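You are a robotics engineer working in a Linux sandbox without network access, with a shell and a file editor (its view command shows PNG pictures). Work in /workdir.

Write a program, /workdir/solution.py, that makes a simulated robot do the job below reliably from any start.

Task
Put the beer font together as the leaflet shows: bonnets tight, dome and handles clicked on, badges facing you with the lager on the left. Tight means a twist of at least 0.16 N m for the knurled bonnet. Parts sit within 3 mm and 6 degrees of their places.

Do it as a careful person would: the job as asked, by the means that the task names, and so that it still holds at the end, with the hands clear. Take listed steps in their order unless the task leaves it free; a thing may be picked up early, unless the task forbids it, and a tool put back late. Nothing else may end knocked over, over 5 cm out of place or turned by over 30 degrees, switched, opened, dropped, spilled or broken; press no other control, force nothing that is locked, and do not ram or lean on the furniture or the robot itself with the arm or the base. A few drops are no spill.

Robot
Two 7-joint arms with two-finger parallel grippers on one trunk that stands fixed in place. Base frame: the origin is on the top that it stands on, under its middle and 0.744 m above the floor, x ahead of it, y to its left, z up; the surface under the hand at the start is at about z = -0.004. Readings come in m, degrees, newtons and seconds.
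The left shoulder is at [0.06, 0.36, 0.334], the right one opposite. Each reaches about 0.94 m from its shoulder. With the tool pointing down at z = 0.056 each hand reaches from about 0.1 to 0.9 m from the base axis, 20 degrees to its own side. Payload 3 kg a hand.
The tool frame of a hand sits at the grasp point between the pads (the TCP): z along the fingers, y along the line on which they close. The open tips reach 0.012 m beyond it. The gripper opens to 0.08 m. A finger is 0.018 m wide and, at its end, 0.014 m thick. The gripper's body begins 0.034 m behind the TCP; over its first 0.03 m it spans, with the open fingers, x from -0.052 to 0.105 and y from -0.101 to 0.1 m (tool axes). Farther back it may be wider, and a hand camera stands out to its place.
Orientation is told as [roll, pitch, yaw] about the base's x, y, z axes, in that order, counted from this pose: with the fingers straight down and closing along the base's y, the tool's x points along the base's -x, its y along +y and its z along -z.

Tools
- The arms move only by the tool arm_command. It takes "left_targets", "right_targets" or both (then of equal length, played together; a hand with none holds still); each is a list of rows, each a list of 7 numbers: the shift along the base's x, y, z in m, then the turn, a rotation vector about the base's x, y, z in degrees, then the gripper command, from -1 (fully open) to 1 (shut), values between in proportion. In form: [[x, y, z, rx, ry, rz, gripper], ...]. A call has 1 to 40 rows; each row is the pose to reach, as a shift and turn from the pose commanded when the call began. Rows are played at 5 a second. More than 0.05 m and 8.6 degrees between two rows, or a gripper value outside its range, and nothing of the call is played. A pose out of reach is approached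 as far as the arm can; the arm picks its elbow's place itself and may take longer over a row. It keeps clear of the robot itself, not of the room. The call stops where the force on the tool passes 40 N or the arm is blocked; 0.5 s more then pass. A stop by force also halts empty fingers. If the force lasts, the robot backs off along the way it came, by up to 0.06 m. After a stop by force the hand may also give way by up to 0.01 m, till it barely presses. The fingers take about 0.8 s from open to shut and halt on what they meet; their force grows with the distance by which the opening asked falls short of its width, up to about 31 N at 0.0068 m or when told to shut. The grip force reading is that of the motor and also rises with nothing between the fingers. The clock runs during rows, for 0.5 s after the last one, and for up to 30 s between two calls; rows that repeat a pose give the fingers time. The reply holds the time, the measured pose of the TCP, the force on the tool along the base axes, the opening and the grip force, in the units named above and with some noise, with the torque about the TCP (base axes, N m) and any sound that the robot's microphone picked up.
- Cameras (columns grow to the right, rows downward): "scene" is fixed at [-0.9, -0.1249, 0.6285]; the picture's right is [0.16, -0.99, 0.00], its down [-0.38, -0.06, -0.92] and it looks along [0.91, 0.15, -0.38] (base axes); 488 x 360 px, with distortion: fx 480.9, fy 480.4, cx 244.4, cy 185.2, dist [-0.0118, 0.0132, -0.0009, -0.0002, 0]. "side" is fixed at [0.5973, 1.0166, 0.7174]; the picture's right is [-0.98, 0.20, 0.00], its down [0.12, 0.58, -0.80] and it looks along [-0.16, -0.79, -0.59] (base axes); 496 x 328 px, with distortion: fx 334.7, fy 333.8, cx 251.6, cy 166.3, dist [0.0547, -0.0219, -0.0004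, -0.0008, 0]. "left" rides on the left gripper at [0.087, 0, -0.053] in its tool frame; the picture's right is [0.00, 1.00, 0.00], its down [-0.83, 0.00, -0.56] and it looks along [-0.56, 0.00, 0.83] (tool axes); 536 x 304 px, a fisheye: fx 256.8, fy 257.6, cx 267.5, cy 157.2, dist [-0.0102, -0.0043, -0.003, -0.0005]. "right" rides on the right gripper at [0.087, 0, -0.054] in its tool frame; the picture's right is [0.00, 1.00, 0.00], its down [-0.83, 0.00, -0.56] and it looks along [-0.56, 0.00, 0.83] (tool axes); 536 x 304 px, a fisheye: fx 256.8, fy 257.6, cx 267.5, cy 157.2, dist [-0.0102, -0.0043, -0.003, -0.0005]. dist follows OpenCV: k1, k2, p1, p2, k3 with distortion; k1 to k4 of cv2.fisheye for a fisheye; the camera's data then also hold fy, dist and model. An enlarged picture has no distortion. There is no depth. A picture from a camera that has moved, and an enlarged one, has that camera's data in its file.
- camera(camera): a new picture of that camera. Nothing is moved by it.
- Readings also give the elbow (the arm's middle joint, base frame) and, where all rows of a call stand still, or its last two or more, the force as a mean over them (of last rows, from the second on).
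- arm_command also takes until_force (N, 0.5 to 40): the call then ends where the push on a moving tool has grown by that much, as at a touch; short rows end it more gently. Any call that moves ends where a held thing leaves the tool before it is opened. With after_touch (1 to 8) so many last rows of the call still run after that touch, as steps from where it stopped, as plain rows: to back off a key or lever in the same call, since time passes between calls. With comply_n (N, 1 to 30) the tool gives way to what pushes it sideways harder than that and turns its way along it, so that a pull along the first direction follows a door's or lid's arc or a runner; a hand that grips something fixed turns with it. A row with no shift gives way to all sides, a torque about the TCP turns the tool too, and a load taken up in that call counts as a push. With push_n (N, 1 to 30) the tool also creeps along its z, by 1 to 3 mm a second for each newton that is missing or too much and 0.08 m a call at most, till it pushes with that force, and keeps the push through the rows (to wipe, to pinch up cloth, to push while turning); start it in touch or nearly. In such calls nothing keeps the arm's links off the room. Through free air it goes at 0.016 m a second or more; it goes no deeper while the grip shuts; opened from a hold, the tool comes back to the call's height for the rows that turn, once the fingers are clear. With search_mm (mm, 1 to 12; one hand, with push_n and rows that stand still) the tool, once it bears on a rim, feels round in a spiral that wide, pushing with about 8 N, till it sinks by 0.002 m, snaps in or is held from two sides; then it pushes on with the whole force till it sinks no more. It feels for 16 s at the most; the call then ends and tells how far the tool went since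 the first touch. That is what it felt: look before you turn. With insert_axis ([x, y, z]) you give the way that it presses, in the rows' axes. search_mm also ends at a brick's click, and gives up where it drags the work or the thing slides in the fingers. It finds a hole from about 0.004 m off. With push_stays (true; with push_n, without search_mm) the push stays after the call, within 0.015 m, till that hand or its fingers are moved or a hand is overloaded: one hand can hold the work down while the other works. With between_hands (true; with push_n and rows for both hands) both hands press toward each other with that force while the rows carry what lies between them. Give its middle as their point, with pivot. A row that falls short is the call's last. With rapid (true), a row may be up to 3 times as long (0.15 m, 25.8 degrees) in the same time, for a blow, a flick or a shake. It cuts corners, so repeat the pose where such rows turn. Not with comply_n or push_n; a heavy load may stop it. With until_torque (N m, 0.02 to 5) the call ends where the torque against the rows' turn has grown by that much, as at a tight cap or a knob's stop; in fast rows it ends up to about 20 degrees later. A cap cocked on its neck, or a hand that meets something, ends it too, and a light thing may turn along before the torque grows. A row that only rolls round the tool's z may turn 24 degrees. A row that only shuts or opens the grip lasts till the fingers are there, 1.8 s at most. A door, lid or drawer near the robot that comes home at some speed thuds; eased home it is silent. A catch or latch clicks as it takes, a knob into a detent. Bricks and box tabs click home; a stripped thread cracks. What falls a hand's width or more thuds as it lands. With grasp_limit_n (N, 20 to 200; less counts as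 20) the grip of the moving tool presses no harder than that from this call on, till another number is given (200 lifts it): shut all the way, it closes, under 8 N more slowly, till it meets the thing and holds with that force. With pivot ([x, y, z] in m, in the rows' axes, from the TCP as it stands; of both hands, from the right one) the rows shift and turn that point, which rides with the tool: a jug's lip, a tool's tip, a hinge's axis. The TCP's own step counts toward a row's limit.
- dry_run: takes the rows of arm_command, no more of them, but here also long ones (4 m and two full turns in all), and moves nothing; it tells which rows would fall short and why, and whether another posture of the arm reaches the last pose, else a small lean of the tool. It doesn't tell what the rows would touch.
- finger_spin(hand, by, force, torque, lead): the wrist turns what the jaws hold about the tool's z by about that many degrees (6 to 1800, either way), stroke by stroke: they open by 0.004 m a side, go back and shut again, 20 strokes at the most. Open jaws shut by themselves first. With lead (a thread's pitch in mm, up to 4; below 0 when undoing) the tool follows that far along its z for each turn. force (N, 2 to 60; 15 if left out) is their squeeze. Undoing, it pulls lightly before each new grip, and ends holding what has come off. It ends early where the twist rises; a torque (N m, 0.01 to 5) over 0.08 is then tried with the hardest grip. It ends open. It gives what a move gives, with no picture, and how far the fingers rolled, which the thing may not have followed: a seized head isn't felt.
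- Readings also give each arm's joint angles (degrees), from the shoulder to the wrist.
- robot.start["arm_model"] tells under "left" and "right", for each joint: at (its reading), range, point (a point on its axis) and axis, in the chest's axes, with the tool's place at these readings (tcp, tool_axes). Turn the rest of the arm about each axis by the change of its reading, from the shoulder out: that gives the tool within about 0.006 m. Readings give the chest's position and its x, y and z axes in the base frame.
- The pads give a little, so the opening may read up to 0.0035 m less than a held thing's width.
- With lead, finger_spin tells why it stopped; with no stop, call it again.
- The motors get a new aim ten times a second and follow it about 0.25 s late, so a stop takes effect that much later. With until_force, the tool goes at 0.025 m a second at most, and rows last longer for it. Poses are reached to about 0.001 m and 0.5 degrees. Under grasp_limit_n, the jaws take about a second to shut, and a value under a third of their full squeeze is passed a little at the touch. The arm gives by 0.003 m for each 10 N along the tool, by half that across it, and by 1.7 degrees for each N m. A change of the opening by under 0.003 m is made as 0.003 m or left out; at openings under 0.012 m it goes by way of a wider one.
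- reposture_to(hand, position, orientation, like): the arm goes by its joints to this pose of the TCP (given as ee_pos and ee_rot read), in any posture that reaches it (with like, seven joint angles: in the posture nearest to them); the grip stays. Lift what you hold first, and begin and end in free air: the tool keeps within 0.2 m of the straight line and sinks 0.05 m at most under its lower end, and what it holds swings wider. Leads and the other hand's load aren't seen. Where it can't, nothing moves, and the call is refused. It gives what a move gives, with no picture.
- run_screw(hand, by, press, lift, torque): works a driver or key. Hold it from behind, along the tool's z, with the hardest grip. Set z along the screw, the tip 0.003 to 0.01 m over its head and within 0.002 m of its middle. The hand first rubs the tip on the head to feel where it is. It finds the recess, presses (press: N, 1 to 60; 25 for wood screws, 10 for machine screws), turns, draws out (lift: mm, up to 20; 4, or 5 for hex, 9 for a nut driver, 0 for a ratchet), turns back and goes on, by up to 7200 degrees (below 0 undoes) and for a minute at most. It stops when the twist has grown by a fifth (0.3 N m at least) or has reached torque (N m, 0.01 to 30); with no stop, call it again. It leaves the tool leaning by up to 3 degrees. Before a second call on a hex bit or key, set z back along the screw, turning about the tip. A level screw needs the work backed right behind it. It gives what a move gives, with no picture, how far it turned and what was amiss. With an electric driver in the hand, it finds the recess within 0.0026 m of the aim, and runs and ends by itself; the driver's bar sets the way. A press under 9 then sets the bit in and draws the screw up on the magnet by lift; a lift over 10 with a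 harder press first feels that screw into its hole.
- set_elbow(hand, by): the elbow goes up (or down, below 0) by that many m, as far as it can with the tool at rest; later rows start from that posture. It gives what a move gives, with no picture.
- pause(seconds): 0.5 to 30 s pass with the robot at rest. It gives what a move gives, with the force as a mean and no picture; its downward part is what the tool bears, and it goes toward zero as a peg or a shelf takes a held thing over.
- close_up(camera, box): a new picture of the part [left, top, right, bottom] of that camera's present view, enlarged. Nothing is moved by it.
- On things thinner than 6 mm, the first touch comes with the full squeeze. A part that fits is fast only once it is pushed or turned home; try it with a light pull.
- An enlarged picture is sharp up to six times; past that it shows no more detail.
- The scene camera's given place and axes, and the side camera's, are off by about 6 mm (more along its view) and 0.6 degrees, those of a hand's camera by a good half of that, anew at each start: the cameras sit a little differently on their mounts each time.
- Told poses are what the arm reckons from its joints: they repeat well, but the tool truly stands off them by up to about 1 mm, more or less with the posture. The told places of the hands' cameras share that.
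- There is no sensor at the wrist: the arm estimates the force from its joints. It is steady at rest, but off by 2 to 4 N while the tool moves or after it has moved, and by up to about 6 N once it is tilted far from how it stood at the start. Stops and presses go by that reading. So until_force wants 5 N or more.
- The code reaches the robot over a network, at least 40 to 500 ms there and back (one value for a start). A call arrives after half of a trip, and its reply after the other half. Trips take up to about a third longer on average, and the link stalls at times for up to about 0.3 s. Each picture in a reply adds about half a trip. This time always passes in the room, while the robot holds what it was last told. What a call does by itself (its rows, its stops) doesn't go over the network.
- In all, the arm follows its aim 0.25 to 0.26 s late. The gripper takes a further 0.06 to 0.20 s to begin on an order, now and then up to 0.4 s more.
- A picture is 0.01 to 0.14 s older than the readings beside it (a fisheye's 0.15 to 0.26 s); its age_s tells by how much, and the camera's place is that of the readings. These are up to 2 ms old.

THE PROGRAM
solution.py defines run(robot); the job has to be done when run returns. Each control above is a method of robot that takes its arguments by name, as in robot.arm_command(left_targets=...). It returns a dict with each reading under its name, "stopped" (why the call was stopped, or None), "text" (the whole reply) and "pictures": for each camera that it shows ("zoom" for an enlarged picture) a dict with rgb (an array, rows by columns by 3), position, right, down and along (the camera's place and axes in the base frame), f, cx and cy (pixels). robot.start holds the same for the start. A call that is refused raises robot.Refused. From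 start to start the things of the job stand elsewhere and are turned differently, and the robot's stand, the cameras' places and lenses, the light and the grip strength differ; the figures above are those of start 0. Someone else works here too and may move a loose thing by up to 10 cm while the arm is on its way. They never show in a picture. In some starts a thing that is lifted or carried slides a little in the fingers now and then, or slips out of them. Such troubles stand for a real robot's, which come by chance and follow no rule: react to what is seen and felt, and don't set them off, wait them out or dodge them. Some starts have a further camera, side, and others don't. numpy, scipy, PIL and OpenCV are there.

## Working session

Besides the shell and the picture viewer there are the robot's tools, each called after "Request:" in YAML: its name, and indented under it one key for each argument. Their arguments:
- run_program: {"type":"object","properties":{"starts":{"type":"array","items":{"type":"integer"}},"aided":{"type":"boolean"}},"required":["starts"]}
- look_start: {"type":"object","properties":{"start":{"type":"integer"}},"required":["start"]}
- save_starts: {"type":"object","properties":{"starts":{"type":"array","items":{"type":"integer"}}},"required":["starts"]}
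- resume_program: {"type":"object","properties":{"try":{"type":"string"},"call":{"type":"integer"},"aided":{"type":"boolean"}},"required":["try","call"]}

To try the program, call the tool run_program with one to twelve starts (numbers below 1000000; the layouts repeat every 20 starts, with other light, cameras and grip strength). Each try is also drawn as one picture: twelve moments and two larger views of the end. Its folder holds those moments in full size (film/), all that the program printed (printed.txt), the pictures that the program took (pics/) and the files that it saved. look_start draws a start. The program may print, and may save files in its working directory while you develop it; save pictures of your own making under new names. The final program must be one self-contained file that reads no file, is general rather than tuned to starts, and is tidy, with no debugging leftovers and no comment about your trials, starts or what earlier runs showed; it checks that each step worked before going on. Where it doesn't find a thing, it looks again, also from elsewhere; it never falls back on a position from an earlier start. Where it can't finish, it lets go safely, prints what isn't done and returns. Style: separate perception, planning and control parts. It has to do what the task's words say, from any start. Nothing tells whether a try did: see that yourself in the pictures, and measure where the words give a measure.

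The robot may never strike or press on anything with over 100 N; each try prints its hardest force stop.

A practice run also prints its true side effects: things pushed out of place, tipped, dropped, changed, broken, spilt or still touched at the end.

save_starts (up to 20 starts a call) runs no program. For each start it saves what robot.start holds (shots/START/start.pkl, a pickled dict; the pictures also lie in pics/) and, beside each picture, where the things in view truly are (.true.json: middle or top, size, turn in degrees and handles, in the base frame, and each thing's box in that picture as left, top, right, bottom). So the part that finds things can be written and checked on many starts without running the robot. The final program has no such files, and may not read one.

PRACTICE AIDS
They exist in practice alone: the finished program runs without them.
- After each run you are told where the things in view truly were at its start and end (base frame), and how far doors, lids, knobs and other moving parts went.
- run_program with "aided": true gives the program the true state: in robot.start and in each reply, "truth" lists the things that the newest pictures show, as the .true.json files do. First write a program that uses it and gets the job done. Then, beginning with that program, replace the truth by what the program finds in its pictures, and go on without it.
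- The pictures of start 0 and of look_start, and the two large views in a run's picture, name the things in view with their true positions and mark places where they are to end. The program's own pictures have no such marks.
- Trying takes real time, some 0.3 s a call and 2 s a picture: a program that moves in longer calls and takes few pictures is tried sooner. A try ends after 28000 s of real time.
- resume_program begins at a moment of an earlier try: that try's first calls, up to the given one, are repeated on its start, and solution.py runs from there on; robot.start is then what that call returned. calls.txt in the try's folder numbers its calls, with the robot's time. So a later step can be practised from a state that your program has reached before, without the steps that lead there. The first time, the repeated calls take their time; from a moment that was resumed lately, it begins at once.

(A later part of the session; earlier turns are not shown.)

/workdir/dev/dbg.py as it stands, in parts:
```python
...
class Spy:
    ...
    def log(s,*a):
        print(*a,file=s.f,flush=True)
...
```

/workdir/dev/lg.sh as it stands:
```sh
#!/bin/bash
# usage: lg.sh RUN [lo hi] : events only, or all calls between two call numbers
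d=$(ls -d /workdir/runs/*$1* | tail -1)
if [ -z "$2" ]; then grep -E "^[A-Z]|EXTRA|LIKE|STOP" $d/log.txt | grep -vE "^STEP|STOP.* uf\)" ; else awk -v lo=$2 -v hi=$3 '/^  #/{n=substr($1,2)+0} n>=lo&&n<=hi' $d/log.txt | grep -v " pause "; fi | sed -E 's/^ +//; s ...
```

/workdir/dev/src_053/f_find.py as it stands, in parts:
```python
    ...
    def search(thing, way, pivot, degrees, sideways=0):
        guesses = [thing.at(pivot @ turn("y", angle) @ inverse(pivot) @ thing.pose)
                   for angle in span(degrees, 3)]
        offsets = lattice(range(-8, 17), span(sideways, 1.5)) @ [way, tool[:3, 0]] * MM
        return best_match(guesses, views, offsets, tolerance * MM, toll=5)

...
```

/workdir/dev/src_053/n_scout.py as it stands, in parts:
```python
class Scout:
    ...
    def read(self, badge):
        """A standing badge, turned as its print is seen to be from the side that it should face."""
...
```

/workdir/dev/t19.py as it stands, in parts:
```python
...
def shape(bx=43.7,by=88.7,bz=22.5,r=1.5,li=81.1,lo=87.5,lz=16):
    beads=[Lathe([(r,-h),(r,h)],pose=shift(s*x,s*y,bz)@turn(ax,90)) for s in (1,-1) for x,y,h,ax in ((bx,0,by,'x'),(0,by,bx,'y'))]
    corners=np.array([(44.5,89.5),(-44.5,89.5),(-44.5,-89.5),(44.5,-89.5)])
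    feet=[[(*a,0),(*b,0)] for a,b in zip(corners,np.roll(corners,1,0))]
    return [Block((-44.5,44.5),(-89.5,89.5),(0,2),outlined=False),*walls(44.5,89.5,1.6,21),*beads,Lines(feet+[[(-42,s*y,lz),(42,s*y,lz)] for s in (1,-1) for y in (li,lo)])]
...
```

```bash
cd /workdir; grep ^STEP runs/054_start132/log.txt | tr '\n' ';'; a=$(grep "^STEP.*right seal" runs/054_start132/log.txt | sed -E 's/STEP @([0-9]+).*/\1/'); b=$(grep "^STEP.*right bonnet" runs/054_start132/log.txt | sed -E 's/STEP @([0-9]+).*/\1/'); echo; W=130 dev/lg.sh 054_start132 $a $b | grep -v "^#.*repos\|^LOAD" | head -150
```

```text
STEP @66 drip tray;STEP @139 drip grid;STEP @186 left seal;STEP @246 left piston;STEP @335 left bonnet;STEP @373 right seal;STEP @408 right piston;STEP @606 right bonnet;STEP @690 dome;STEP @730 lager badge;STEP @769 cider badge;STEP @804 left handle;STEP @840 right handle;
#374 l 3x[0.0,0.0,0.0] [146.1,847.5,467.6] F [0.2,1.1,0.6] w 30.7 0.0  
#381 l 6x[-6.1,-16.3,-46.9] uf=12 [381.6,165.0,43.2] F [0.5,0.1,3.0] w 30.7 0.0  
FIT32 inspect seal [0.48 0.48 -2.11] [0.06 -0.95 -0.58] s1.000 g0.12>0.73 m0.71
#384 l 1x[1.2,1.7,1.6] [383.0,166.7,44.3] F [0.9,0.5,0.8] w 30.7 0.0  
#385 l 8x[-4.4,-12.4,-33.5] uf=7 [378.5,154.2,10.7] F [0.6,0.0,1.6] w 30.7 0.1  
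#386 l 3x[0.0,0.0,0.0] grasp_limit_n=20 [378.5,154.3,10.8] F [0.4,0.1,1.6] w 11.8 15.9  
#387 l 4x[0.3,0.5,35.0] [378.9,154.6,46.0] F [1.7,0.7,0.9] w 11.8 16.1  
#388 l 4x[4.8,13.8,37.2] [382.8,168.9,83.8] F [0.7,0.3,0.6] w 11.8 16.0  
FIT33 check_load seal [0.48 -0.14 0.24] [-0.03 2.91 0.01] s0.984 g0.20>0.32 m0.37
#395 l 4x[-0.3,0.2,-39.7] uf=12 [293.3,-58.7,269.6] F [0.5,1.3,0.9] w 11.5 16.9  
FIT34 font_near font [0.35 0.34 -0.79] [-0. -0. -0.01] s1.000 g0.27>0.33 
FIT35 check_load seal [-0.46 -0.03 0.16] [0.03 -3.22 -0.01] s1.009 g0.13>0.19 m0.30
#399 l 2x[-0.2,-0.5,-21.2] uf=12 [292.8,-59.8,248.9] F [0.8,1.2,1.6] w 11.5 16.7  
#400 l 1x[0.6,0.2,-4.8] uf=12 [293.5,-58.9,243.7] F [1.7,1.6,1.2] w 11.5 16.8  
#401 l 4x[0.0,0.0,-7.2] uf=7 [293.6,-59.7,240.8] F [0.0,-0.4,1.5] w 0.0 8.3  STOP row 4 (left uf) 
ENTER right seal True [0.16 -0.05 3.66] 
FASTEN right seal True
#402 l 3x[0.0,0.0,0.0] [294.1,-59.2,240.8] F [-0.4,-0.1,2.2] w 27.0 0.0  
#403 l 4x[4.3,-12.6,32.2] uf=12 [297.8,-71.4,273.4] F [0.9,0.3,0.2] w 27.0 0.1  
#406 l 4x[0.0,0.0,40.0] uf=12 [298.0,-71.3,313.6] F [0.9,1.8,0.4] w 27.0 0.2  
FIT36 seen_on_seat seal [2.75 0.37 1.88] [-0.07 1.17 0.] s1.000 g-0.06>0.02 m0.02
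SEEN right seal (True,([0.,0.,0.]),'')
STEP @408 right piston
CHOOSE @408 right piston ('left','tilt',-15,1.2,2.36,0.027) 3s
#409 l 3x[0.0,0.0,0.0] [298.0,-71.3,313.2] F [1.1,1.6,0.4] w 27.0 0.0  
#414 l 6x[-11.3,-6.5,-48.4] uf=12 [250.7,-316.2,79.3] F [1.3,0.5,1.2] w 27.0 0.1  
FIT37 inspect piston [-1. 0.91 0.09] [0.39 -0.01 0.23] s1.000 g0.06>0.58 m0.57
#417 l 1x[-0.2,-1.6,0.2] [251.3,-317.9,79.3] F [0.1,-0.9,1.7] w 27.0 0.1  
#418 l 8x[-8.6,-4.5,-34.7] uf=7 [243.0,-322.2,44.5] F [-0.1,0.9,1.4] w 27.0 0.1  
#419 l 3x[0.0,0.0,0.0] grasp_limit_n=200 [242.5,-322.4,44.8] F [1.2,0.7,2.2] w 11.8 29.8  
#420 l 4x[0.1,-0.2,35.0] [242.4,-322.7,79.4] F [1.1,0.5,0.6] w 11.8 29.5  
#421 l 4x[9.5,5.0,38.5] [251.7,-317.2,118.8] F [1.0,0.3,0.9] w 11.8 29.7  
FIT38 check_load piston [-0.03 0.68 0.] [0.1 -0.04 -0.03] s0.998 g0.19>0.49 m0.43
#428 l 5x[0.0,-0.3,-40.1] uf=12 [294.7,-58.7,311.1] F [1.1,-0.9,0.9] w 11.8 30.3  
FIT39 font_near font [0.73 0.59 -1.54] [0.05 0.02 0.02] s1.000 g0.31>0.47 
FIT40 check_load piston [-0.19 -0.23 1.01] [0.01 0.79 -0.] s0.997 g0.22>0.47 m0.42
#432 l 2x[-0.2,-2.1,-19.9] uf=12 [294.3,-60.6,291.0] F [1.1,1.4,1.3] w 11.8 30.2  
#433 l 1x[-0.0,-0.2,-3.2] uf=12 [293.5,-61.2,288.2] F [0.2,2.0,0.4] w 11.8 30.0  
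#434 l 20x[0.0,0.0,-42.0] uf=7 [294.3,-60.6,274.0] F [-0.1,0.5,0.4] w 11.8 30.0  STOP row 9 (left uf) 
#435 l 1x[0.0,0.0,-1.5] [294.4,-60.8,272.9] F [-0.6,0.6,1.8] w 11.8 29.8  
#436 l 1x[0.0,0.0,-1.5] [294.4,-61.2,272.0] F [-0.1,0.3,3.5] w 11.8 30.1  
#437 l 1x[0.0,0.1,-1.5] [294.2,-61.4,271.3] F [0.2,0.9,5.2] w 11.8 29.9  
#438 l 1x[0.0,0.3,-1.5] [294.1,-60.8,270.2] F [-0.5,2.5,6.9] w 11.8 30.0  
#439 l 1x[0.0,0.0,-1.5] [294.3,-61.0,268.9] F [0.9,1.6,7.4] w 11.8 30.1  
#440 l 1x[0.0,0.0,-1.5] [294.2,-60.9,267.6] F [1.0,2.4,6.9] w 11.8 30.0  
#441 l 1x[0.0,0.0,-1.5] [294.3,-61.0,266.7] F [0.7,3.1,8.1] w 11.8 29.8  
#442 l 1x[0.0,0.0,-1.5] [294.4,-61.4,265.8] F [1.1,3.4,8.8] w 11.8 29.9  
#443 l 1x[0.0,0.3,-1.5] [294.8,-61.5,265.2] F [0.9,1.0,10.2] w 11.8 29.6  
#444 l 1x[-0.2,0.4,-1.5] [294.9,-61.5,264.8] F [0.4,1.9,13.2] w 11.8 29.9  
#445 l 1x[-0.3,0.4,-1.5] [294.0,-61.5,264.3] F [1.4,0.9,15.5] w 11.8 30.2  
#446 l 1x[0.0,0.4,-1.5] [293.9,-61.6,264.0] F [1.9,1.0,18.0] w 11.8 29.9  
#447 l 1x[0.1,0.5,-1.5] [294.3,-61.4,263.7] F [0.3,0.9,21.7] w 11.8 29.9  
#448 l 1x[0.0,0.3,-1.5] [294.6,-61.3,263.4] F [0.4,1.5,22.7] w 11.8 30.1  
#449 l 1x[-0.0,0.2,-1.5] [294.7,-61.4,262.6] F [1.2,0.9,25.2] w 11.8 29.8  
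#450 l 1x[-0.1,0.3,-1.5] [294.5,-61.4,262.2] F [1.4,-0.8,25.6] w 11.8 30.5  
#451 l 1x[0.0,0.3,-1.5] [294.3,-61.6,261.1] F [0.2,0.2,27.7] w 12.0 29.5  
#452 l 1x[0.0,0.5,-1.5] [294.8,-61.2,260.7] F [-0.3,-0.7,29.0] w 11.8 29.9  
#453 l 1x[-0.2,0.1,-1.5] [294.3,-61.3,259.5] F [0.0,0.0,29.8] w 12.0 29.7  
#454 l 4x[0.8,-4.3,14.0] [294.6,-61.5,260.5] F [1.2,-0.5,1.6] w 12.0 30.1  
#455 l 9x[0.0,0.0,48.3] [294.3,-61.2,307.9] F [1.0,-0.2,0.4] w 11.8 30.0  
ENTER right piston False [0. -0.36 46.23] 
FIT41 check_load piston [-2.41 -0.06 -4.03] [0.07 -3.18 -0.02] s0.991 g0.03>0.40 m0.37
#458 l 2x[-0.0,-0.0,-20.5] uf=12 [294.2,-61.7,287.5] F [1.4,0.4,0.1] w 11.8 30.5  
#459 l 1x[0.0,0.9,-4.2] uf=12 [293.9,-60.8,283.1] F [0.9,0.5,1.2] w 11.8 30.0  
#460 l 20x[0.0,0.0,-42.0] uf=7 [294.6,-60.6,269.6] F [1.8,0.7,0.3] w 11.8 29.9  STOP row 9 (left uf) 
#461 l 1x[-0.1,0.0,-1.5] [294.6,-60.5,269.4] F [1.3,1.6,2.4] w 11.8 30.3  
#462 l 1x[-0.1,-0.0,-1.5] [294.5,-60.3,269.1] F [0.6,2.6,5.0] w 11.8 29.8  
#463 l 1x[0.0,-0.2,-1.5] [293.8,-60.0,266.3] F [0.6,1.9,6.1] w 11.8 29.8  
#464 l 1x[0.1,-0.5,-1.5] [294.1,-60.5,265.9] F [0.9,5.7,8.7] w 11.8 29.9  
#465 l 1x[0.0,-0.0,-1.5] [294.2,-60.7,264.3] F [1.9,1.9,7.6] w 11.8 29.8  
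#466 l 1x[0.0,0.0,-1.5] [294.2,-60.8,262.6] F [0.1,2.1,7.4] w 11.8 30.1  
#467 l 1x[0.0,0.0,-1.5] [294.4,-60.7,262.2] F [-0.1,2.1,7.0] w 11.8 30.0  
#468 l 1x[0.0,0.0,-1.5] [294.1,-60.9,261.0] F [-0.5,3.1,7.7] w 11.8 29.7  
#469 l 1x[0.0,0.0,-1.5] [294.2,-61.1,260.5] F [-1.0,4.2,9.8] w 11.8 30.3  
#470 l 1x[0.0,0.0,-1.5] [294.3,-61.3,260.0] F [-1.4,4.9,12.6] w 11.8 30.2  
#471 l 1x[0.0,0.2,-1.5] [294.4,-61.5,259.5] F [-2.0,6.4,17.7] w 11.8 30.5  
#472 l 1x[0.0,0.4,-1.5] [294.5,-61.6,259.2] F [-0.3,5.8,18.4] w 11.8 30.2  
#473 l 1x[0.0,0.5,-1.5] [294.9,-61.4,258.7] F [-1.9,3.5,20.7] w 11.8 30.2  
#474 l 1x[-0.4,0.3,-1.5] [294.5,-61.5,258.3] F [-0.8,1.5,23.0] w 11.8 30.4  
#475 l 1x[0.0,0.4,-1.5] [294.5,-61.6,258.0] F [0.0,1.9,25.0] w 12.0 30.3  
#476 l 1x[0.0,0.5,-1.5] [294.7,-61.5,257.8] F [-1.9,0.9,27.7] w 12.0 30.1  
#477 l 1x[-0.2,0.4,-1.5] [294.6,-61.6,257.6] F [-0.4,-0.8,28.3] w 12.0 30.0  
#478 l 1x[-0.1,0.5,-1.5] [294.6,-61.7,257.3] F [-0.8,0.8,33.0] w 12.0 30.2  
#479 l 4x[0.2,-2.4,14.7] [294.3,-61.9,258.7] F [2.1,-3.3,3.1] w 12.2 30.4  
#480 l 8x[0.0,0.0,46.0] [293.6,-60.3,303.2] F [2.1,-0.3,-0.8] w 12.2 30.4  
ENTER right piston False [-0.53 0.49 46.08] 
FIT42 check_load piston [-0.53 -0.26 -2.87] [-0.11 0.05 0.03] s1.004 g0.09>0.48 m0.43
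#483 l 2x[-0.3,-0.0,-18.8] uf=12 [293.6,-60.9,284.3] F [2.1,0.9,0.9] w 12.2 29.9  
#484 l 1x[0.3,0.1,-3.8] uf=12 [294.1,-60.0,281.1] F [2.3,0.5,-0.2] w 12.2 30.0  
#485 l 20x[0.0,0.0,-42.0] uf=7 [294.0,-61.1,263.5] F [1.3,-2.2,-1.4] w 12.2 29.9  STOP row 11 (left uf) 
#486 l 3x[0.0,0.0,0.0] push_n=10 search_mm=4 insert_axis=[0,0,-1] [294.8,-65.8,258.5] F [3.8,-2.7,7.2] w 12.2 29.7  EXTRA {'the le
#487 l 10x[0.0,0.0,-20.0] uf=7 [295.0,-66.0,259.0] F [0.3,-0.5,2.4] w 12.2 30.4  STOP row 3 (left uf) 
ENTER right piston True [1.63 -4.76 7.83] 
#488 l 1x[0.0,0.0,0.0] [295.0,-66.0,259.5] F [0.7,-0.4,4.2] w 12.2 29.7  
#489 l 1x[-1.1,5.0,-1.5] [294.2,-63.3,259.8] F [2.4,-5.2,6.7] w 12.2 30.3  
#490 l 1x[-0.3,2.3,-1.5] [294.2,-61.7,260.3] F [2.0,-6.2,8.2] w 12.2 30.5  
#491 l 1x[-0.3,0.7,-1.5] [293.8,-60.6,259.5] F [3.5,-4.7,9.9] w 12.2 29.6  
#492 l 1x[0.0,0.0,-1.5] [293.8,-60.5,258.9] F [2.0,-3.6,15.5] w 12.2 29.6  
#493 l 1x[0.0,0.0,-1.5] [293.8,-60.6,258.5] F [1.1,-2.3,19.3] w 12.2 29.8  
#494 l 1x[0.0,0.0,-1.5] [293.8,-60.6,258.2] F [0.2,-1.1,22.1] w 12.2 29.5  
#495 l 1x[0.0,0.0,-1.5] [293.8,-60.4,257.8] F [0.4,-1.6,25.2] w 12.2 30.0  
#496 l 1x[0.0,-0.0,-1.5] [293.8,-60.5,257.7] F [-0.2,0.6,28.1] w 12.2 30.2  
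#497 l 1x[0.0,0.0,-1.5] [293.9,-60.8,257.4] F [-0.4,0.6,28.1] w 12.2 30.6  
#498 l 1x[-0.0,0.0,-1.5] [293.9,-60.8,257.1] F [-0.4,2.0,33.2] w 12.2 29.7  
#499 l 1x[-0.0,0.0,-1.5] [293.9,-60.9,256.9] F [-1.2,2.3,35.7] w 12.2 29.5  
#500 l 4x[0.4,-2.6,14.4] [293.9,-61.1,258.3] F [3.6,-0.5,6.5] w 12.3 29.5  
FASTEN right piston False
#501 l 3x[0.0,0.0,0.0] [293.7,-60.9,258.5] F [1.1,-1.5,1.1] w 27.4 0.0  
#502 l 4x[2.7,-8.8,35.4] uf=12 [295.7,-69.4,292.3] F [0.8,0.6,0.4] w 27.4 0.1  
#505 l 4x[0.0,0.0,40.0] uf=12 [296.0,-69.7,332.0] F [0.5,0.6,0.8] w 27.4 0.1  
FIT43 seen_on_seat piston [-5.08 -0.05 -7.89] [0.01 1.18 0.01] s1.000 g0.20>0.32 m0.32
SEEN right piston (False,([-0.64,2.02,8.26]),'')
MEND piston left 0.0 0.07563899109271052
#508 l 3x[0.0,0.0,0.0] [296.0,-69.7,331.8] F [0.4,0.6,0.6] w 27.4 0.1  
#512 l 6x[0.3,-0.1,-50.2] uf=12 [293.1,-57.4,291.6] F [0.3,-0.6,2.4] w 27.4 0.0  
FIT44 font_near font [-0.75 0.2 -0.57] [-0. 0.01 0.] s1.000 g0.14>0.44 
FIT45 seen_on_seat piston [2.78 0.01 -8.34] [-0.47 1.53 -0.] s1.000 g0.15>0.49 m0.49
SEEN right piston (False,([-0.37,3.21,7.72]),'')
#515 l 1x[0.1,3.3,7.6] [293.4,-54.3,298.9] F [0.4,0.1,0.8] w 27.4 0.0  
#516 l 8x[0.0,-0.0,-36.0] uf=7 [293.1,-54.3,262.8] F [1.1,-0.4,0.9] w 27.4 0.1  
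#517 l 3x[0.0,0.0,0.0] grasp_limit_n=200 [293.3,-54.2,263.6] F [1.8,-1.0,0.7] w 12.0 30.5  
#518 l 1x[0.0,0.0,0.1] [293.2,-54.2,263.6] F [1.6,-1.0,1.0] w 12.0 30.0  
#519 l 1x[0.0,-2.7,-1.5] [293.1,-56.3,263.4] F [-1.0,3.6,3.8] w 12.0 29.9  
#520 l 1x[0.0,-0.6,-1.5] [292.9,-57.6,263.2] F [-1.3,5.0,8.4] w 12.0 30.0  
#521 l 1x[0.0,0.1,-1.5] [293.0,-57.8,262.9] F [-0.5,4.2,9.0] w 12.0 30.0  
#522 l 1x[0.0,0.3,-1.5] [293.4,-57.9,262.4] F [-2.1,3.2,11.5] w 12.0 29.8  
#523 l 1x[-0.0,0.4,-1.5] [293.2,-57.8,262.1] F [-1.1,2.3,14.2] w 12.0 30.1  
#524 l 1x[0.0,0.3,-1.5] [293.3,-57.7,261.9] F [-1.4,3.3,18.1] w 12.0 29.8  
#525 l 1x[0.0,0.2,-1.5] [293.3,-58.1,261.5] F [-1.7,3.1,20.2] w 12.0 30.1  
#526 l 1x[0.0,0.6,-1.5] [293.3,-58.1,261.3] F [-1.6,0.6,21.6] w 12.0 30.0  
#527 l 1x[0.0,0.6,-1.5] [293.3,-58.1,261.2] F [-1.9,1.3,23.9] w 12.0 30.1  
#528 l 1x[0.0,0.6,-1.5] [293.6,-57.8,260.5] F [-2.1,-0.1,26.3] w 12.0 29.9  
#529 l 1x[-0.2,0.3,-1.5] [293.5,-57.7,260.0] F [-1.4,0.4,25.9] w 12.0 30.2  
#530 l 1x[-0.1,0.2,-1.5] [293.5,-57.1,259.0] F [-1.7,0.7,29.1] w 12.5 30.0  
#531 l 1x[-0.1,0.0,-1.5] [293.6,-57.2,258.8] F [-2.5,2.1,32.0] w 12.5 30.2  
#532 l 4x[0.6,-2.8,14.7] [293.4,-57.3,259.3] F [0.0,1.5,3.9] w 12.5 29.7  
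FASTEN right piston False
#533 l 3x[0.0,0.0,0.0] [293.9,-56.6,258.4] F [0.3,1.9,0.8] w 27.4 0.1  
#534 l 4x[0.8,0.6,34.6] uf=12 [293.8,-56.0,293.7] F [-0.3,0.5,-0.3] w 27.4 0.1  
#537 l 4x[0.0,0.0,40.0] uf=12 [293.9,-56.2,333.3] F [1.4,-0.8,0.6] w 27.4 0.1  
FIT46 seen_on_seat piston [1.31 0.39 -10.19] [-0.19 -3.24 -0.05] s1.000 g0.12>0.38 m0.38
SEEN right piston (False,([0.43,-0.16,9.46]),'')
MEND piston left 0.0 0.03596448590570232
#543 l 5x[-0.2,0.1,-49.5] uf=12 [293.1,-54.4,300.0] F [1.1,0.0,-0.2] w 27.4 0.2  
FIT47 font_near font [-0.79 0.26 -0.68] [-0.01 0.02 -0.] s1.000 g0.14>0.49 
FIT48 seen_on_seat piston [1.08 0.07 -9.66] [-0.19 -3.13 -0.03] s1.000 g0.18>0.39 m0.39
SEEN right piston (False,([0.21,-0.32,8.96]),'')
#546 l 1x[0.3,-1.7,1.4] [293.0,-55.7,301.4] F [-0.4,1.3,0.3] w 27.4 0.0  
#547 l 8x[0.0,-0.0,-36.0] uf=7 [292.6,-55.7,265.2] F [1.1,0.9,0.4] w 27.4 0.1  
#548 l 3x[0.0,0.0,0.0] grasp_limit_n=200 [292.7,-55.7,265.3] F [1.3,1.0,0.7] w 12.0 29.9  
```

```bash
cd /workdir; grep -n "def shows_seal" -A22 src/f_find.py; grep -n "seal" src/c_parts.py src/i_plan.py src/a_head.py; python3 -c "
import cv2,numpy as np
d='runs/054_start132/'
ims=[cv2.imread(d+f'f{k}.jpg') for k in (33,35,36)]
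H=max(i.shape[0] for i in ims)
cv2.imwrite('v/a.jpg',np.hstack([cv2.copyMakeBorder(i,0,H-i.shape[0],0,0,0) for i in ims]))"; ls runs/054_start132/pics | sed -n '1,3p'; ls runs/054_start132/pics | wc -l
```

```text
245:def shows_seal(views, font, seat):
246-    """Whether the red of a seal shows in the mouth of a tap."""
247-    mouth = font.point(lattice(seat[0] + span(6, 1.5), seat[1] + span(6, 1.5), [TAP_TOP]))
248-    return tint_share(views, mouth, RED).mean() > 0.08
249-
250-
251-def find_font(views):
252-    """A first guess at the font, from its dark plate and then from its whole outline."""
253-    spots = lattice(np.arange(0, 0.75, 0.008), span(0.5, 0.008), [-0.005])
254-    guesses = [Thing("font", font_shape(), plate.pose @ turn("z", yaw + more)
255-                     @ shift(0.06 * scale, 0, 0), scale)
256-               for plate in sweep("plate", KINDS["plate"].rests, 1.0, views, spots, 2)[:2]
257-               for yaw, more, scale in lattice(range(0, 360, 90), (-2, 2), (0.96, 1.04))]
258-    near = span(0.016, 0.004)
259-    return best_match(guesses, views, lattice(near, near, span(0.008, 0.008)), 0.005)
260-
261-
262-def find_rack(font, views):
263-    guess = Thing("rack", rack_shape(), font.pose, font.scale)
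264-    offsets = lattice(span(0.1, 0.004), span(0.1, 0.004) - 0.27, [0]) @ font.pose[:3, :3].T
265-    return fit(best_match([guess], views, offsets, 0.003), views, freedom((5, 5, 0), (0, 0, 5)),
266-               (4, 3, 1.5))
267-
src/c_parts.py:85:def seal_shape(width=15.4):
src/c_parts.py:86:    """A seal, which fingers can squeeze to a smaller width along y."""
src/c_parts.py:141:    "seal": Kind(seal_shape(), RED, lattice((4, -4), (4, -4), [9]), 1.6,
src/i_plan.py:34:        A seal need only be in, for the piston seats it. A piston may lean until its bonnet is on.
src/i_plan.py:38:        if self.kind == "seal":
src/i_plan.py:166:    """Holds on a seal, a bonnet or the dome. The last ones serve to right it."""
src/i_plan.py:187:             "seal": ring_holds(size, 3.5, 15.4, 9), "bonnet": ring_holds(size, 5, 34, 14.7),
000_left.json
000_left.png
000_right.json
440
```

View /workdir/v/a.jpg

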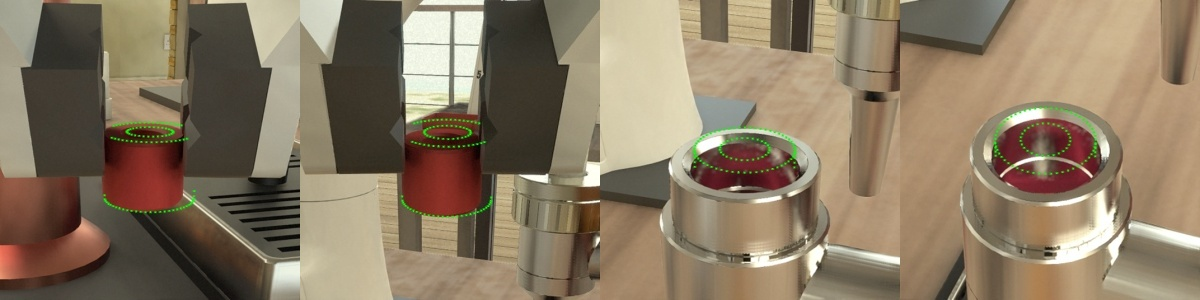

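```bash
cd /workdir; sed -n 80,100p src/c_parts.py; sed -n 20,60p src/i_plan.py; sed -n 160,200p src/i_plan.py
cat > dev/sealstat.py <<'E'
import glob,re,sys
for d in sorted(glob.glob('/workdir/runs/0[3-9]*')):
    try: L=open(d+'/log.txt').read().split('\n')
    except: continue
    tilt=None;g=None
    for i,l in enumerate(L):
        if l.startswith('CHOOSE') and 'seal' in l:
            m=re.search(r"'tilt', (-?\d+)",l);tilt=m and m.group(1)
            m=re.search(r"([\d.]+)\) \d+s",l);op=m and m.group(1)
        if 'grasp_limit_n=20 ' in l: g=re.search(r' w ([\d.]+) ([\d.]+)',l).groups()
        if l.startswith('ENTER') and 'seal' in l:
            w=lambda x:(re.search(r' w ([\d.]+) ([\d.]+)',x) or [0,0,0])[1]
            z=l.split('[')[1].split(']')[0].split()
            nxt=[x for x in L[i:i+400] if x.startswith('ENTER') and 'piston' in x][:1]
            print(d[-12:].replace('start',''),l.split()[1][0],'t',tilt,'op',op,g,w(L[i-2]),w(L[i-1]),'STOP' if 'STOP' in L[i-1] else '',z[2],nxt and nxt[0].split()[3][0]+nxt[0].split('[')[1].split(']')[0].split()[2])
E
python3 dev/sealstat.py | tail -75 | tr -d "'(),"
```

```text
             for y in np.outer((1, -1), 16.1 + 9.53 * np.arange(7)).flat]
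    return [Block((-41, 41), (-86, 86), (0, 3.5)), Lathe([(8, 3.5), (8, 19.6)], [(8, 19.6)]),
            Lines(slots)]


def seal_shape(width=15.4):
    """A seal, which fingers can squeeze to a smaller width along y."""
    return [Lathe([(7.7, 0), (7.7, 9)], [(7.7, 9), (3.8, 9)], np.diag([1, width / 15.4, 1, 1]))]


class Kind:
    """What is known of a kind of thing.

    Its colour is a range each of redness, yellowness and brightness, and shows at the probes.
    It is sought in steps of grain. Each rest is a way to lie on a level top, with the turn about
    the vertical after which it looks the same; the usual rests come first. With hollow, the middle
    of its top shows dark.
    """

    def __init__(self, solids, colour, probes, grain, rests, usual=1, hollow=False):
        self.solids, self.colour, self.probes = solids, colour, np.array(probes, float)
        depth = (self.mouth - self.seat[2]) * font.scale * MM
        if is_large(self):
            return Place(font.frame(*self.seat), depth + 0.02, font.pose[:3, :3] @ (-0.04, 0, 0.03))
        return Place(font.frame(*self.seat), depth + 0.03)

    def has_entered(self, font, part):
        """Whether a part has found its way into the seat."""
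        points = font.drawn(np.array([part.origin, part.ball()[0]]))
        return (length((points - self.seat)[:, :2]).min() < 4 and points[0, 2] < self.snag + 1
                and angle_between(part.axis, UP) < 20)

    def is_home(self, font, part):
        """Whether a part sits as it should.

        A seal need only be in, for the piston seats it. A piston may lean until its bonnet is on.
        """
        seated = part.at(font.frame(*self.seat))
        offset, lean = part.ball()[0] - seated.ball()[0], angle_between(part.axis, UP)
        if self.kind == "seal":
            return self.has_entered(font, part)
        if self.kind == "piston":
            return length(offset[:2]) < 0.0045 and offset[2] < 0.0022 and lean < 9
        proud = (part.corners() - seated.corners())[:, 2].max()
        return (length(offset[:2]) < 0.003 and proud < (0.0035 if is_large(self) else 0.0022)
                and lean < 4)


class Hold(NamedTuple):
    """The tool's pose on a part, the part's width there, and how much this is to be avoided.

    With a skew, the tool comes that much askew or aside, and its pads move the part as they close.
    """
    grip: np.ndarray
    width: float
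    cost: float = 0.0
    skew: np.ndarray = np.eye(4)


class Approach(NamedTuple):
    """Tool poses that lead to a grasp or a place, the posture for the first, and the opening."""
    poses: np.ndarray = None
    for floor, yaw, aside in lattice((-4, -1, 1), (0, 180), either_way(0, 3, 6)):
        yield Hold(endwise @ from_above(floor, 0, yaw, aside), top,
                   MAKESHIFT + 2.5 + floor / 4 + abs(aside) / 10)


def ring_holds(size, floor, width, top):
    """Holds on a seal, a bonnet or the dome. The last ones serve to right it."""
    for tilt in (0, 10, -10, 20, -20, 30):
        yield Hold(from_above(floor * size, tilt), width, (abs(tilt) + slant(tilt)) / 16)
    for tilt in (-30, 40, 50, 60):
        yield Hold(from_above(floor * size - 2, tilt, depth=PAD_MIDDLE), width,
                   MAKESHIFT + abs(tilt) / 50)
    for tilt in (-30, -25, -20, -10, 0, 15, 25, 35, 45):
        yield from sweeping(from_above(floor * size, tilt), size, width)
    for height, tilts in ((top * size / 2 + 3.5, either_way(45, 60, 75, 90, 110, 130)),
                          (top * size - 14, (-125, -130, -135, -155, 150, 155, 180))):
        for tilt in tilts:
            yield Hold(from_aside(height, width * size / 2 - 1.5, tilt), width, MAKESHIFT + 1.5)


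def holds(part):
    """The ways to hold a part, but for those that its symmetry adds."""
    size = part.scale
    drawn = {"tray": tray_holds(size), "grid": grid_holds(),
             "lager badge": badge_holds(size), "cider badge": badge_holds(size),
             "piston": rod_holds(size, 50, 15, 38, 4.8, 12),
             "handle": rod_holds(size, 72, 24, 44, 8, 24),
             "seal": ring_holds(size, 3.5, 15.4, 9), "bonnet": ring_holds(size, 5, 34, 14.7),
             "dome": ring_holds(size, 9.5, 52, 28)}[part.kind]
    body = body_points(0.02)
    return [hold._replace(width=hold.width * size * MM) for hold in drawn
            if part.distance(apply(part.pose @ hold.grip, body)).min() > 0.002]


def present_hold(arm):
    return Hold(inverse(arm.load.pose), arm.width + 0.0015)


def lean_of(part, step=90):
    """How far a part leans, in whole steps. A badge that leans on its face counts as below zero."""
    lean = step * round(angle_between(part.axis, UP) / step)
/042_75 r t 0 op 0.028 10.1 17.6 10.1 10.1  4.68 T-2.21
/042_79 l t 0 op 0.03 14.0 4.6 14.0 13.7  2.58 T-1.93
/042_79 r t 30 op 0.03 10.5 18.7 10.5 10.5  4.23 T-2.21
/042_83 l t 0 op 0.03 14.9 4.2 14.9 14.9  1.15 T-1.84
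/042_83 r t 0 op 0.03 12.5 15.9 12.5 12.5  3.6 T-2.5
/042_86 l t 0 op 0.03 14.0 7.9 14.0 14.0 STOP 1.87 T3.79
/042_86 r t -20 op 0.03 12.0 16.7 12.0 12.0  4.37 T-0.66
/043_88 l t 0 op 0.028 10.1 16.4 10.1 10.1  1.95 T-0.56
/043_88 r t 20 op 0.028 9.7 18.2 9.7 9.7 STOP 2.67 T-2.97
/043_89 l t 0 op 0.028 10.2 19.1 10.2 10.2 STOP 2.13 T-1.72
/043_89 r t 0 op 0.028 10.2 18.3 10.2 10.2  0.61 T-0.97
/043_90 l t 10 op 0.03 11.3 18.8 11.3 11.1 STOP 2.63 T-3.42
/043_90 r t -10 op 0.03 11.1 19.4 11.1 11.1  1.4 T-1.38
/043_91 l t 0 op 0.029 10.6 17.7 10.2 10.2  1.77 T-3.6
/043_91 r t 10 op 0.029 10.6 17.4 10.6 10.6  0.42 T-1.35
/043_92 l t 0 op 0.031 12.8 16.6 12.8 12.8 STOP 0.85 T-0.79
/043_92 r t 0 op 0.031 12.6 17.9 12.6 12.6  0.33 T-0.78
/043_93 l t 0 op 0.029 10.9 15.6 10.9 10.6  2.52 T-5.06
/043_93 r t -10 op 0.029 10.9 14.3 10.9 10.9  0.5 T-2.49
/043_94 l t 10 op 0.029 10.0 19.3 10.0 10.0 STOP 3.32 T-3.98
/043_94 r t 10 op 0.029 10.0 21.2 10.0 10.0  0.97 T-2.75
/043_95 l t 0 op 0.028 9.8 16.2 9.8 9.8  -0.25 T-1.68
/043_95 r t 0 op 0.028 9.4 22.9 9.4 9.4  2.2 T-6.01
/046_27 l t 0 op 0.03 11.7 16.9 11.7 11.7  0.52 T-2.19
/046_27 r t 0 op 0.03 11.3 17.5 11.3 11.3 STOP 2.5 T-5.11
/046_47 l t 0 op 0.03 12.3 14.6 12.3 12.3  1.84 T-3.86
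/046_47 r t 0 op 0.03 12.0 15.1 12.0 11.7  2.61 T-7.03
047_107 l t 0 op 0.03 12.2 15.3 12.2 12.2  0.04 T-2.33
047_107 r t 0 op 0.03 11.7 16.3 11.7 11.7  2.77 T0.06
/047_87 l t 0 op 0.03 12.5 15.6 12.5 12.5  0.48 T-0.88
/047_87 r t 0 op 0.03 12.5 16.2 12.5 12.5  0.77 T-0.12
048_102 l t 0 op 0.031 12.3 16.2 12.3 12.3  2.08 T-2.49
048_102 r t 0 op 0.031 12.2 16.8 12.2 12.2  1.55 T-0.02
048_103 l t 0 op 0.03 11.7 17.2 11.7 11.7  1.91 T1.39
048_103 r t 0 op 0.03 11.7 18.6 11.7 11.7  2.35 T-2.97
048_105 l t 0 op 0.029 11.5 15.5 11.5 11.5  0.03 T-0.53
048_105 r t 0 op 0.029 11.8 16.9 11.5 11.5  2.5 T7.07
048_106 l t 0 op 0.03 11.8 16.2 11.8 11.8  0.49 T-2.1
048_106 r t -20 op 0.03 10.7 25.2 10.7 10.7  0.5 T-0.63
048_108 l t 0 op 0.028 10.1 19.1 10.1 10.1  0.02 T-0.39
048_108 r t 0 op 0.028 10.1 18.1 10.1 10.1  2.39 T-4.88
048_110 l t 20 op 0.03 11.2 17.5 11.2 10.9  1.02 T-2.03
048_110 r t -20 op 0.03 11.2 18.6 11.2 11.2  2.43 T0.43
049_109 l t 0 op 0.028 9.8 17.7 9.3 9.3  1.49 []
050_111 l t 0 op 0.029 10.3 17.8 10.3 10.3 STOP 2.64 T11.76
050_111 r t 10 op 0.029 10.3 17.0 10.3 10.3 STOP 2.74 T9.95
050_113 l t 0 op 0.029 11.0 16.3 11.0 11.0  2.01 T-3.87
050_113 r t 0 op 0.029 11.2 15.4 11.0 11.0  0.13 T0.32
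050_115 l t 0 op 0.028 9.9 18.0 9.9 9.9  0.92 T-1.09
050_115 r t 0 op 0.028 9.7 18.1 9.7 9.7 STOP 4.36 T-6.87
050_116 l t 10 op 0.028 10.3 15.9 10.3 10.3 STOP 2.31 T-2.44
050_116 r t -10 op 0.028 9.6 25.9 9.6 9.6  0.84 T-1.7
050_117 l t 0 op 0.031 12.2 16.7 12.2 12.2  -0.18 T-1.44
050_117 r t 0 op 0.031 12.2 15.0 12.2 12.2  1.46 T-3.55
050_118 l t 0 op 0.029 11.2 17.2 11.2 11.2  1.68 T-1.02
050_118 r t -10 op 0.029 11.2 18.0 10.9 10.9  2.16 T-3.66
050_119 l t 0 op 0.03 11.9 15.6 11.9 11.9  -0.1 T0.2
050_119 r t 30 op 0.03 11.9 16.4 11.4 11.4  0.12 T1.57
052_111 r t 30 op 0.029 10.1 17.7 9.9 9.9  0.14 T5.62
054_121 l t 0 op 0.03 11.0 18.1 11.0 11.0  0.4 T-1.1
054_121 r t -10 op 0.03 11.3 19.0 11.0 11.0  1.94 F48.08
054_123 l t 0 op 0.03 11.9 18.6 11.9 11.9  0.59 T0.8
054_123 r t 0 op 0.03 12.6 18.9 12.6 12.6  0.67 T-0.87
054_124 l t 0 op 0.028 9.5 16.7 9.5 9.5  0.07 F49.52
054_124 r t 0 op 0.028 9.0 24.0 9.0 9.0  2.03 F49.69
054_126 l t 0 op 0.03 11.8 18.3 11.5 11.5  -0.05 T0.1
054_126 r t -20 op 0.03 11.5 17.0 11.5 11.5  1.3 T0.2
054_127 l t 0 op 0.03 11.8 19.3 11.8 11.8  2.17 F47.6
054_127 r t 0 op 0.03 11.5 18.8 11.5 11.5  1.49 F47.85
054_132 l t 0 op 0.031 11.8 17.9 11.8 11.8  0.34 F46.08
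054_132 r t -20 op 0.031 11.8 15.9 11.5 0.0 STOP 3.66 F46.23
054_134 l t 10 op 0.029 10.2 18.5 10.2 10.2 STOP 1.39 F49.24
054_134 r t 10 op 0.029 10.2 18.6 10.2 10.2  -0.2 T-2.33
054_140 l t -10 op 0.029 11.2 18.1 11.2 11.2  2.14 F47.46
054_140 r t -10 op 0.023 11.2 18.3 10.9 10.9  1.62 F47.57
```

```bash
cd /workdir; grep -n "def find_in_hand" -A32 src/f_find.py; cat src/e_fit.py; cat dev/rl.py
```

```text
198:def find_in_hand(held, views):
199-    """A held part as the hand's own camera shows it, with its grade.
200-
201-    It may have slid or swung between the pads, and the grid may have turned about its knob.
202-    The farther a fit has it from where it was, the better that fit has to be.
203-    """
204-    tool, play = views[0].tool, 20 * held.ball()[1]
205-    tolerance, down = max(0.7, play), unit(tool[:3, :3] @ (tool[2, :3] * [-1, 0, -1]))
206-    if held.kind == "seal":
207-        held = Thing("seal", seal_shape((views[0].opening / MM + PAD_GIVE) / held.scale),
208-                     held.pose, held.scale)
209-
210-    def search(thing, way, pivot, degrees, sideways=0):
211-        guesses = [thing.at(pivot @ turn("y", angle) @ inverse(pivot) @ thing.pose)
212-                   for angle in span(degrees, 3)]
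213-        offsets = lattice(range(-8, 17), span(sideways, 1.5)) @ [way, tool[:3, 0]] * MM
214-        return best_match(guesses, views, offsets, tolerance * MM, toll=5)
215-
216-    slid = [search(held, way, held.pose @ turn("x", 90), 24 * (held.kind == "grid"))
217-            for way in (down, tool[:3, 2])]
218-    swung = [search(slid[0], down, tool, degrees) for degrees in (3, 48)]
219-    sidled = search(held, tool[:3, 2], tool, 9, 12)
220-    spread = freedom((0.6, 1, 1), (play, min(2 * play, 1.5), play), 1.5, tool)
221-    fits = [fit(guess, views, spread, (2 * tolerance, 1.2 * tolerance, 0.7, 0.4))
222-            for guess in (held, *slid, *swung, sidled)]
223-    moves = np.array([difference(held.pose, seen.pose) for seen in fits])
224-    doubts = 1 + 25 * length(moves[:, :3]) + 2.5 * np.abs(moves[:, 3:] @ tool[:3, 1])
225-    scores = np.array([grades(seen, views).mean() for seen in fits])
226-    best = (scores / doubts)[:-1].argmax()
227-    if scores[-1] > 1.35 * scores[best] + 0.01 and held.kind != "seal":
228-        best = -1
229-    return scores[best], fits[best]
230-

def match(thing, views, offsets, tolerance, others=(), samples=400):
    """From 0 to 1, how well the views show the thing's edges, for each offset from its place."""
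    middle, radius = thing.ball()
    sums, most = np.zeros((2, len(offsets))), 1
    for view in views:
        rows = np.flatnonzero(view.contains(view.project(middle + offsets),
                                            -0.4 * radius / view.pixel_size(middle)))
        if not len(rows):
            continue
        points, along = thing.outline(view.eye, max(1.3 * tolerance, radius / 16),
                                      [*others, *view.hand])
        if len(points):
            some = np.linspace(0, len(points) - 1, min(samples, len(points))).astype(int)
            for part in np.array_split(rows, len(rows) * (len(some) + 8) // 100000 + 1):
                sums[:, part] += view.agreement(points[some], along[some], offsets[part], tolerance)
            most = max(most, len(some))
    return sums[0] / (sums[1] + 0.2 * most)


def grade(thing, views, tolerance, others=()):
    """From 0 to 1, how well the views show the thing's edges. Its worst side counts for more."""
    middle, radius = thing.ball()
    sums, most = np.zeros((2, 4)), 60
    for view in views:
        if not view.shows(middle, 0.4 * radius):
            continue
        points, along = thing.outline(view.eye, radius / 20, [*others, *view.hand])
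        outward = np.cross(along, points - view.eye)
        outward *= np.sign((outward * (points - middle)).sum(1))[:, None]
        across = np.cross(unit(middle - view.eye), thing.pose[:3, 1])
        bearings = np.arctan2(outward @ across, outward @ thing.pose[:3, 1])
        sides = np.round(bearings * 2 / math.pi) % 4
        for side in np.unique(sides):
            sums[:, int(side)] += view.agreement(points[sides == side], along[sides == side],
                                                 np.zeros((1, 3)), tolerance)[:, 0]
        most = max(most, len(points))
    overall = sums[0].sum() / (sums[1].sum() + most * min(0.05 * len(views), 0.5))
    return 0.6 * overall + 0.4 * ((sums[0] + 4 * overall) / (sums[1] + 4)).min()


def grades(thing, views, others=()):
    """The thing's grades in close views, from the finest tolerance to a coarse one."""
    finest = 0.0003 + 0.003 * thing.ball()[1]
    return np.array([grade(thing, views, finest * times, others) for times in (1, 2, 4)])


def best_match(guesses, views, offsets, tolerance, others=(), toll=0.0):
    """The guess, shifted by one of the offsets, that the views bear out best.

    The toll is taken off the score for each metre of the shift.
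    """
    scores = np.array([match(guess, views, offsets, tolerance, others) for guess in guesses])
    guess, offset = np.unravel_index((scores - toll * length(offsets)).argmax(), scores.shape)
    return guesses[guess].at(shift(offsets[offset]) @ guesses[guess].pose)


def freedom(millimetres, degrees=0, percent=0.0, axes=DOWNWARD):
    """How far a thing may be from its guess: along and about the axes of a pose, and in size."""
    spread = np.diag([*np.broadcast_to(millimetres, 3) * MM,
                      *np.radians(np.broadcast_to(degrees, 3)), percent / 100])
    return block_diag(axes[:3, :3], axes[:3, :3], 1) @ spread


def edge_errors(thing, view, reach, others):
    """How far the thing's edges lie from those in a view.

    Returns the errors, their weights, the size of a pixel, and how the errors change with the
    thing's pose and size (7 columns) and with the camera's pose on its mount (6 columns).
    """
    points, along = view.outline(thing, thing.ball()[1] / 36, others)
    if len(points) < 4:
        return None
    planes, weight = view.edge_planes(points, along, reach)
    lever, ray, axes = points - thing.origin, points - view.eye, view.pose[:3, :3]
    return ((ray * planes).sum(1), weight, np.full(len(ray), view.pixel_size(points.mean(0))),
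            np.column_stack([planes, np.cross(lever, planes), (lever * planes).sum(1)]),
            -np.hstack([planes @ axes, np.cross(ray, planes) @ axes]))


def robust_step(errors, weight, pixel, effect, reach, state):
    """The step that best removes the errors, for unknowns that should each stay within 1 of 0."""
    step = np.zeros(len(state))
    for share in (1, 0.7, 0.5, 0.35, 0.25, 0.25):
        spread = np.maximum(share * reach, 0.6 * pixel)
        trust = 0.2 * weight / (spread * (1 + ((errors + effect @ step) / spread) ** 2)) ** 2
        step = np.linalg.solve(effect.T @ (effect * trust[:, None]) + np.eye(len(state)),
                               -effect.T @ (errors * trust) - state)
    return step


def fit(thing, views, spread, reaches, others=()):
    """The thing with its edges drawn onto those of the views, over shrinking reaches (mm)."""
    views = [view for view in views if view.shows(*thing.ball())]
    state, scale = np.zeros(7), thing.scale
    for reach in np.array(reaches) * MM:
        terms = [edge_errors(thing, view, reach, others) for view in views]
        if not any(terms):
            break
        errors, weight, pixel, effect, _ = map(np.concatenate, zip(*filter(None, terms)))
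        step = robust_step(errors, weight, pixel, effect @ spread, reach, state)
        state += step
        thing = thing.at(nudged(thing.pose, spread @ step), scale * (1 + spread[6] @ state))
    return thing


def pads_in(view):
    return Thing("pads", [pad_edges(view.opening, side) for side in (1, -1)], view.tool)


def finger_colours(view, side, depths, offsets):
    """The colours on a finger's flank, so far (mm) behind its pad's face, for each offset."""
    flank = lattice([PAD_HALF], side * (view.opening / MM / 2 + np.array(depths)), range(-4, 8))
    return 5.0 + sample(view.smooth, view.project(apply(view.tool, flank * MM) + offsets[:, None]))


def pad_match(view, side, offsets):
    """For each offset, how well a view shows the edges of a dark pad on a white finger."""
    white, dark = (finger_colours(view, side, depths, offsets) for depths in ((10, 12), (3, 8)))
    pad = Thing("pad", [pad_edges(view.opening, side)], view.tool)
    return match(pad, [view], offsets, 0.0008) + 0.3 * np.log(white / dark).mean((1, 2))


def centre_camera(camera, views):
    """Sets a camera's place on its mount by a view of each of its fingers."""
    pads, axes, fingers = pads_in(views[0]), views[0].told[:3, :3], list(zip(views, (1, -1)))
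    offsets = lattice(span(0.012, 0.0008), span(0.012, 0.0008), span(0.018, 0.0015)) @ axes.T
    offset = offsets[np.min([pad_match(*finger, offsets) for finger in fingers], 0).argmax()]
    seen = fit(pads.at(shift(offset) @ pads.pose), views, freedom(3), (1, 0.5))
    camera.correction = shift((pads.origin - seen.origin) @ axes)


def balance(camera, views, greys):
    """Sets a camera's colour cast by points that are known to be grey."""
    colours = np.vstack([view.colours(greys)[0] for view in views if view.camera is camera])
    if len(colours):
        cast = np.median(colours / colours.sum(1, keepdims=True), 0)
        camera.cast = cast / cast.max()


def calibrate(font, font_views, pad_views, reaches):
    """Fits the font's pose and size together with the cameras' poses on their mounts."""
    cameras = list(dict.fromkeys(view.camera for view in font_views))
    spread = block_diag(freedom(20, (0, 0, 10), 10), *[freedom(3, 0.5)[:6, :6]] * len(cameras))
    state = np.zeros(len(spread))
    for reach in np.array(reaches) * MM:
        terms = []
        for view in font_views + pad_views:
            of_font = view in font_views
            found = (edge_errors(font, view, reach, ()) if of_font
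                     else edge_errors(pads_in(view), view, 0.0006, ()))
            if found:
                effect = [found[3] * of_font] + [found[4] * (c is view.camera) for c in cameras]
                terms.append((found[0], found[1] * (1 if of_font else 5), found[2],
                              np.hstack(effect) @ spread))
        step = robust_step(*map(np.concatenate, zip(*terms)), reach, state)
        state += step
        step = spread @ step
        font = font.at(nudged(font.pose, step), font.scale * (1 + step[6]))
        for camera, change in zip(cameras, step[7:].reshape(-1, 6)):
            camera.correction = camera.correction @ nudged(np.eye(4), change)
    return font

"loads views and scenes saved by a run"
from lib import *
import vw,functools
@functools.lru_cache(None)
def allviews(run): return vw.views(run)
def rundir(run): return sorted(glob.glob(f'/workdir/runs/{run}*'))[-1]
def mk(run,p):
    c=Cam();c.correction=p['corr'];c.cast=p['cast'];v=unpack(dict(p,jpg=allviews(run)[p['n']]['jpg']),c);v.hand=p['more'];v.n=p['n'];return v
def fresh(*things):
    for t in things:
        if t.kind in KINDS: t.solids=KINDS[t.kind].solids
        if t.kind=='font': t.solids=font_shape()
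        if t.kind=='stand': t.solids=stand_shape()
        if t.kind=='beyond': t.solids=beyond_shape()
        if t.kind=='rack': t.solids=rack_shape()
def seekdata(run,name):
    allviews(run);P,S=pickle.load(open(f'{rundir(run)}/{name}.pkl','rb'));fresh(*S.things());V=[mk(run,p) for p in P];S.mask(V);return V,S
def fits(run):
    allviews(run);f=open(f'{rundir(run)}/fits.pkl','rb')
    while True:
        try: k,who,g,th,P,oth=pickle.load(f)
        except EOFError: return
        fresh(g,th,*oth);yield k,who,g,th,P,oth
def colours(v,pts):
    px=v.project(pts);r,g,b=((5.0+sample(v.smooth,px))/v.camera.cast).T
    return np.stack([np.log(r/g),np.log(g/b),np.maximum(r,g)/v.light],1)[v.seen(px)>.9]
class FakeRobot:
    def __init__(s,start): s.start=start
def state(run,n):
    import __main__,lib
    for k in dir(lib):
        if not hasattr(__main__,k): setattr(__main__,k,getattr(lib,k))
    scene,arms,title,start=pickle.load(open(f'{rundir(run)}/state{n}.pkl','rb'));fresh(*scene.things())
    job=Job(FakeRobot(start));job.rig.planner.scene=scene
    for a,x in zip(job.rig.arms,arms): a.camera.correction,a.camera.cast,a.parked,a.opening,a.load=x
    return job
def zoom(v,th,p,r,size=330,others=()):
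    m=th.point(*p);c=v.project(m);k=size/(2*r/v.pixel_size(m));M=np.array([[k,0,size/2-k*c[0]],[0,k,size/2-k*c[1]]])
    im=cv2.warpAffine((255*(v.rgb[...,::-1]/255.)**0.8).astype(np.uint8),M,(size,size),flags=cv2.INTER_CUBIC)
    P,_=v.outline(th,r/10,others)
    for u,w in (v.project(P)-c)*k+size/2: cv2.circle(im,(int(u*16),int(w*16)),12,(0,255,0),-1,cv2.LINE_AA,4)
    return im[::-1,::-1]
def truth(run,n=60):
    "truth at the last call up to n, merged"
    T=None
    for l in open(f'{rundir(run)}/truth.txt'):
        k,r=l.split(' ',1)
        if int(k)>n and T: break
        r=eval(r)
        if T is None or len(r)>=len(T)-3: T=r
    return T
def first_state(run): return min(int(f.split('state')[-1][:-4]) for f in glob.glob(f'{rundir(run)}/state*.pkl'))
@functools.lru_cache(None)
def truths(run):
    return [(int(l.split(' ',1)[0]),l.split(' ',1)[1]) for l in open(f'{rundir(run)}/truth.txt')]
def true_at(run,n,kind,near):
    for k,r in sorted(truths(run),key=lambda x:(abs(x[0]-n)))[:6]:
        c=[x for x in eval(r) if kind in x['name']]
        if c: return min(c,key=lambda x:length(x['centre']-near))
def centre(t): return t.point(t.drawn(t.corners()).min(0)/2+t.drawn(t.corners()).max(0)/2)
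RUNS=sorted(f.split('/')[-2] for f in glob.glob('/workdir/runs/*/fits.pkl') if glob.glob(f.replace('fits.pkl','truth.txt')) and glob.glob(f.replace('fits.pkl','views.pkl')))
def cases(kind=None,who=None,runs=None):
    for run in runs or RUNS:
        try:
            for k,w,g,th,P,oth in fits(run):
                if (kind is None or g.kind in kind) and (who is None or w in who):
                    yield run,k,w,g,th,[mk(run,p) for p in P],oth,true_at(run,P[-1]['n'],g.kind,centre(th))
        except (KeyError,AttributeError,TypeError) as e: print('skip',run,repr(e))
        allviews.cache_clear()
def at_truth(t,x):
    "upright thing moved to its true place"
    p=turn('z',x['yaw']+90*(t.kind in('tray','grid')));t=t.at(p);return t.at(shift(x['centre']-centre(t))@p)
```

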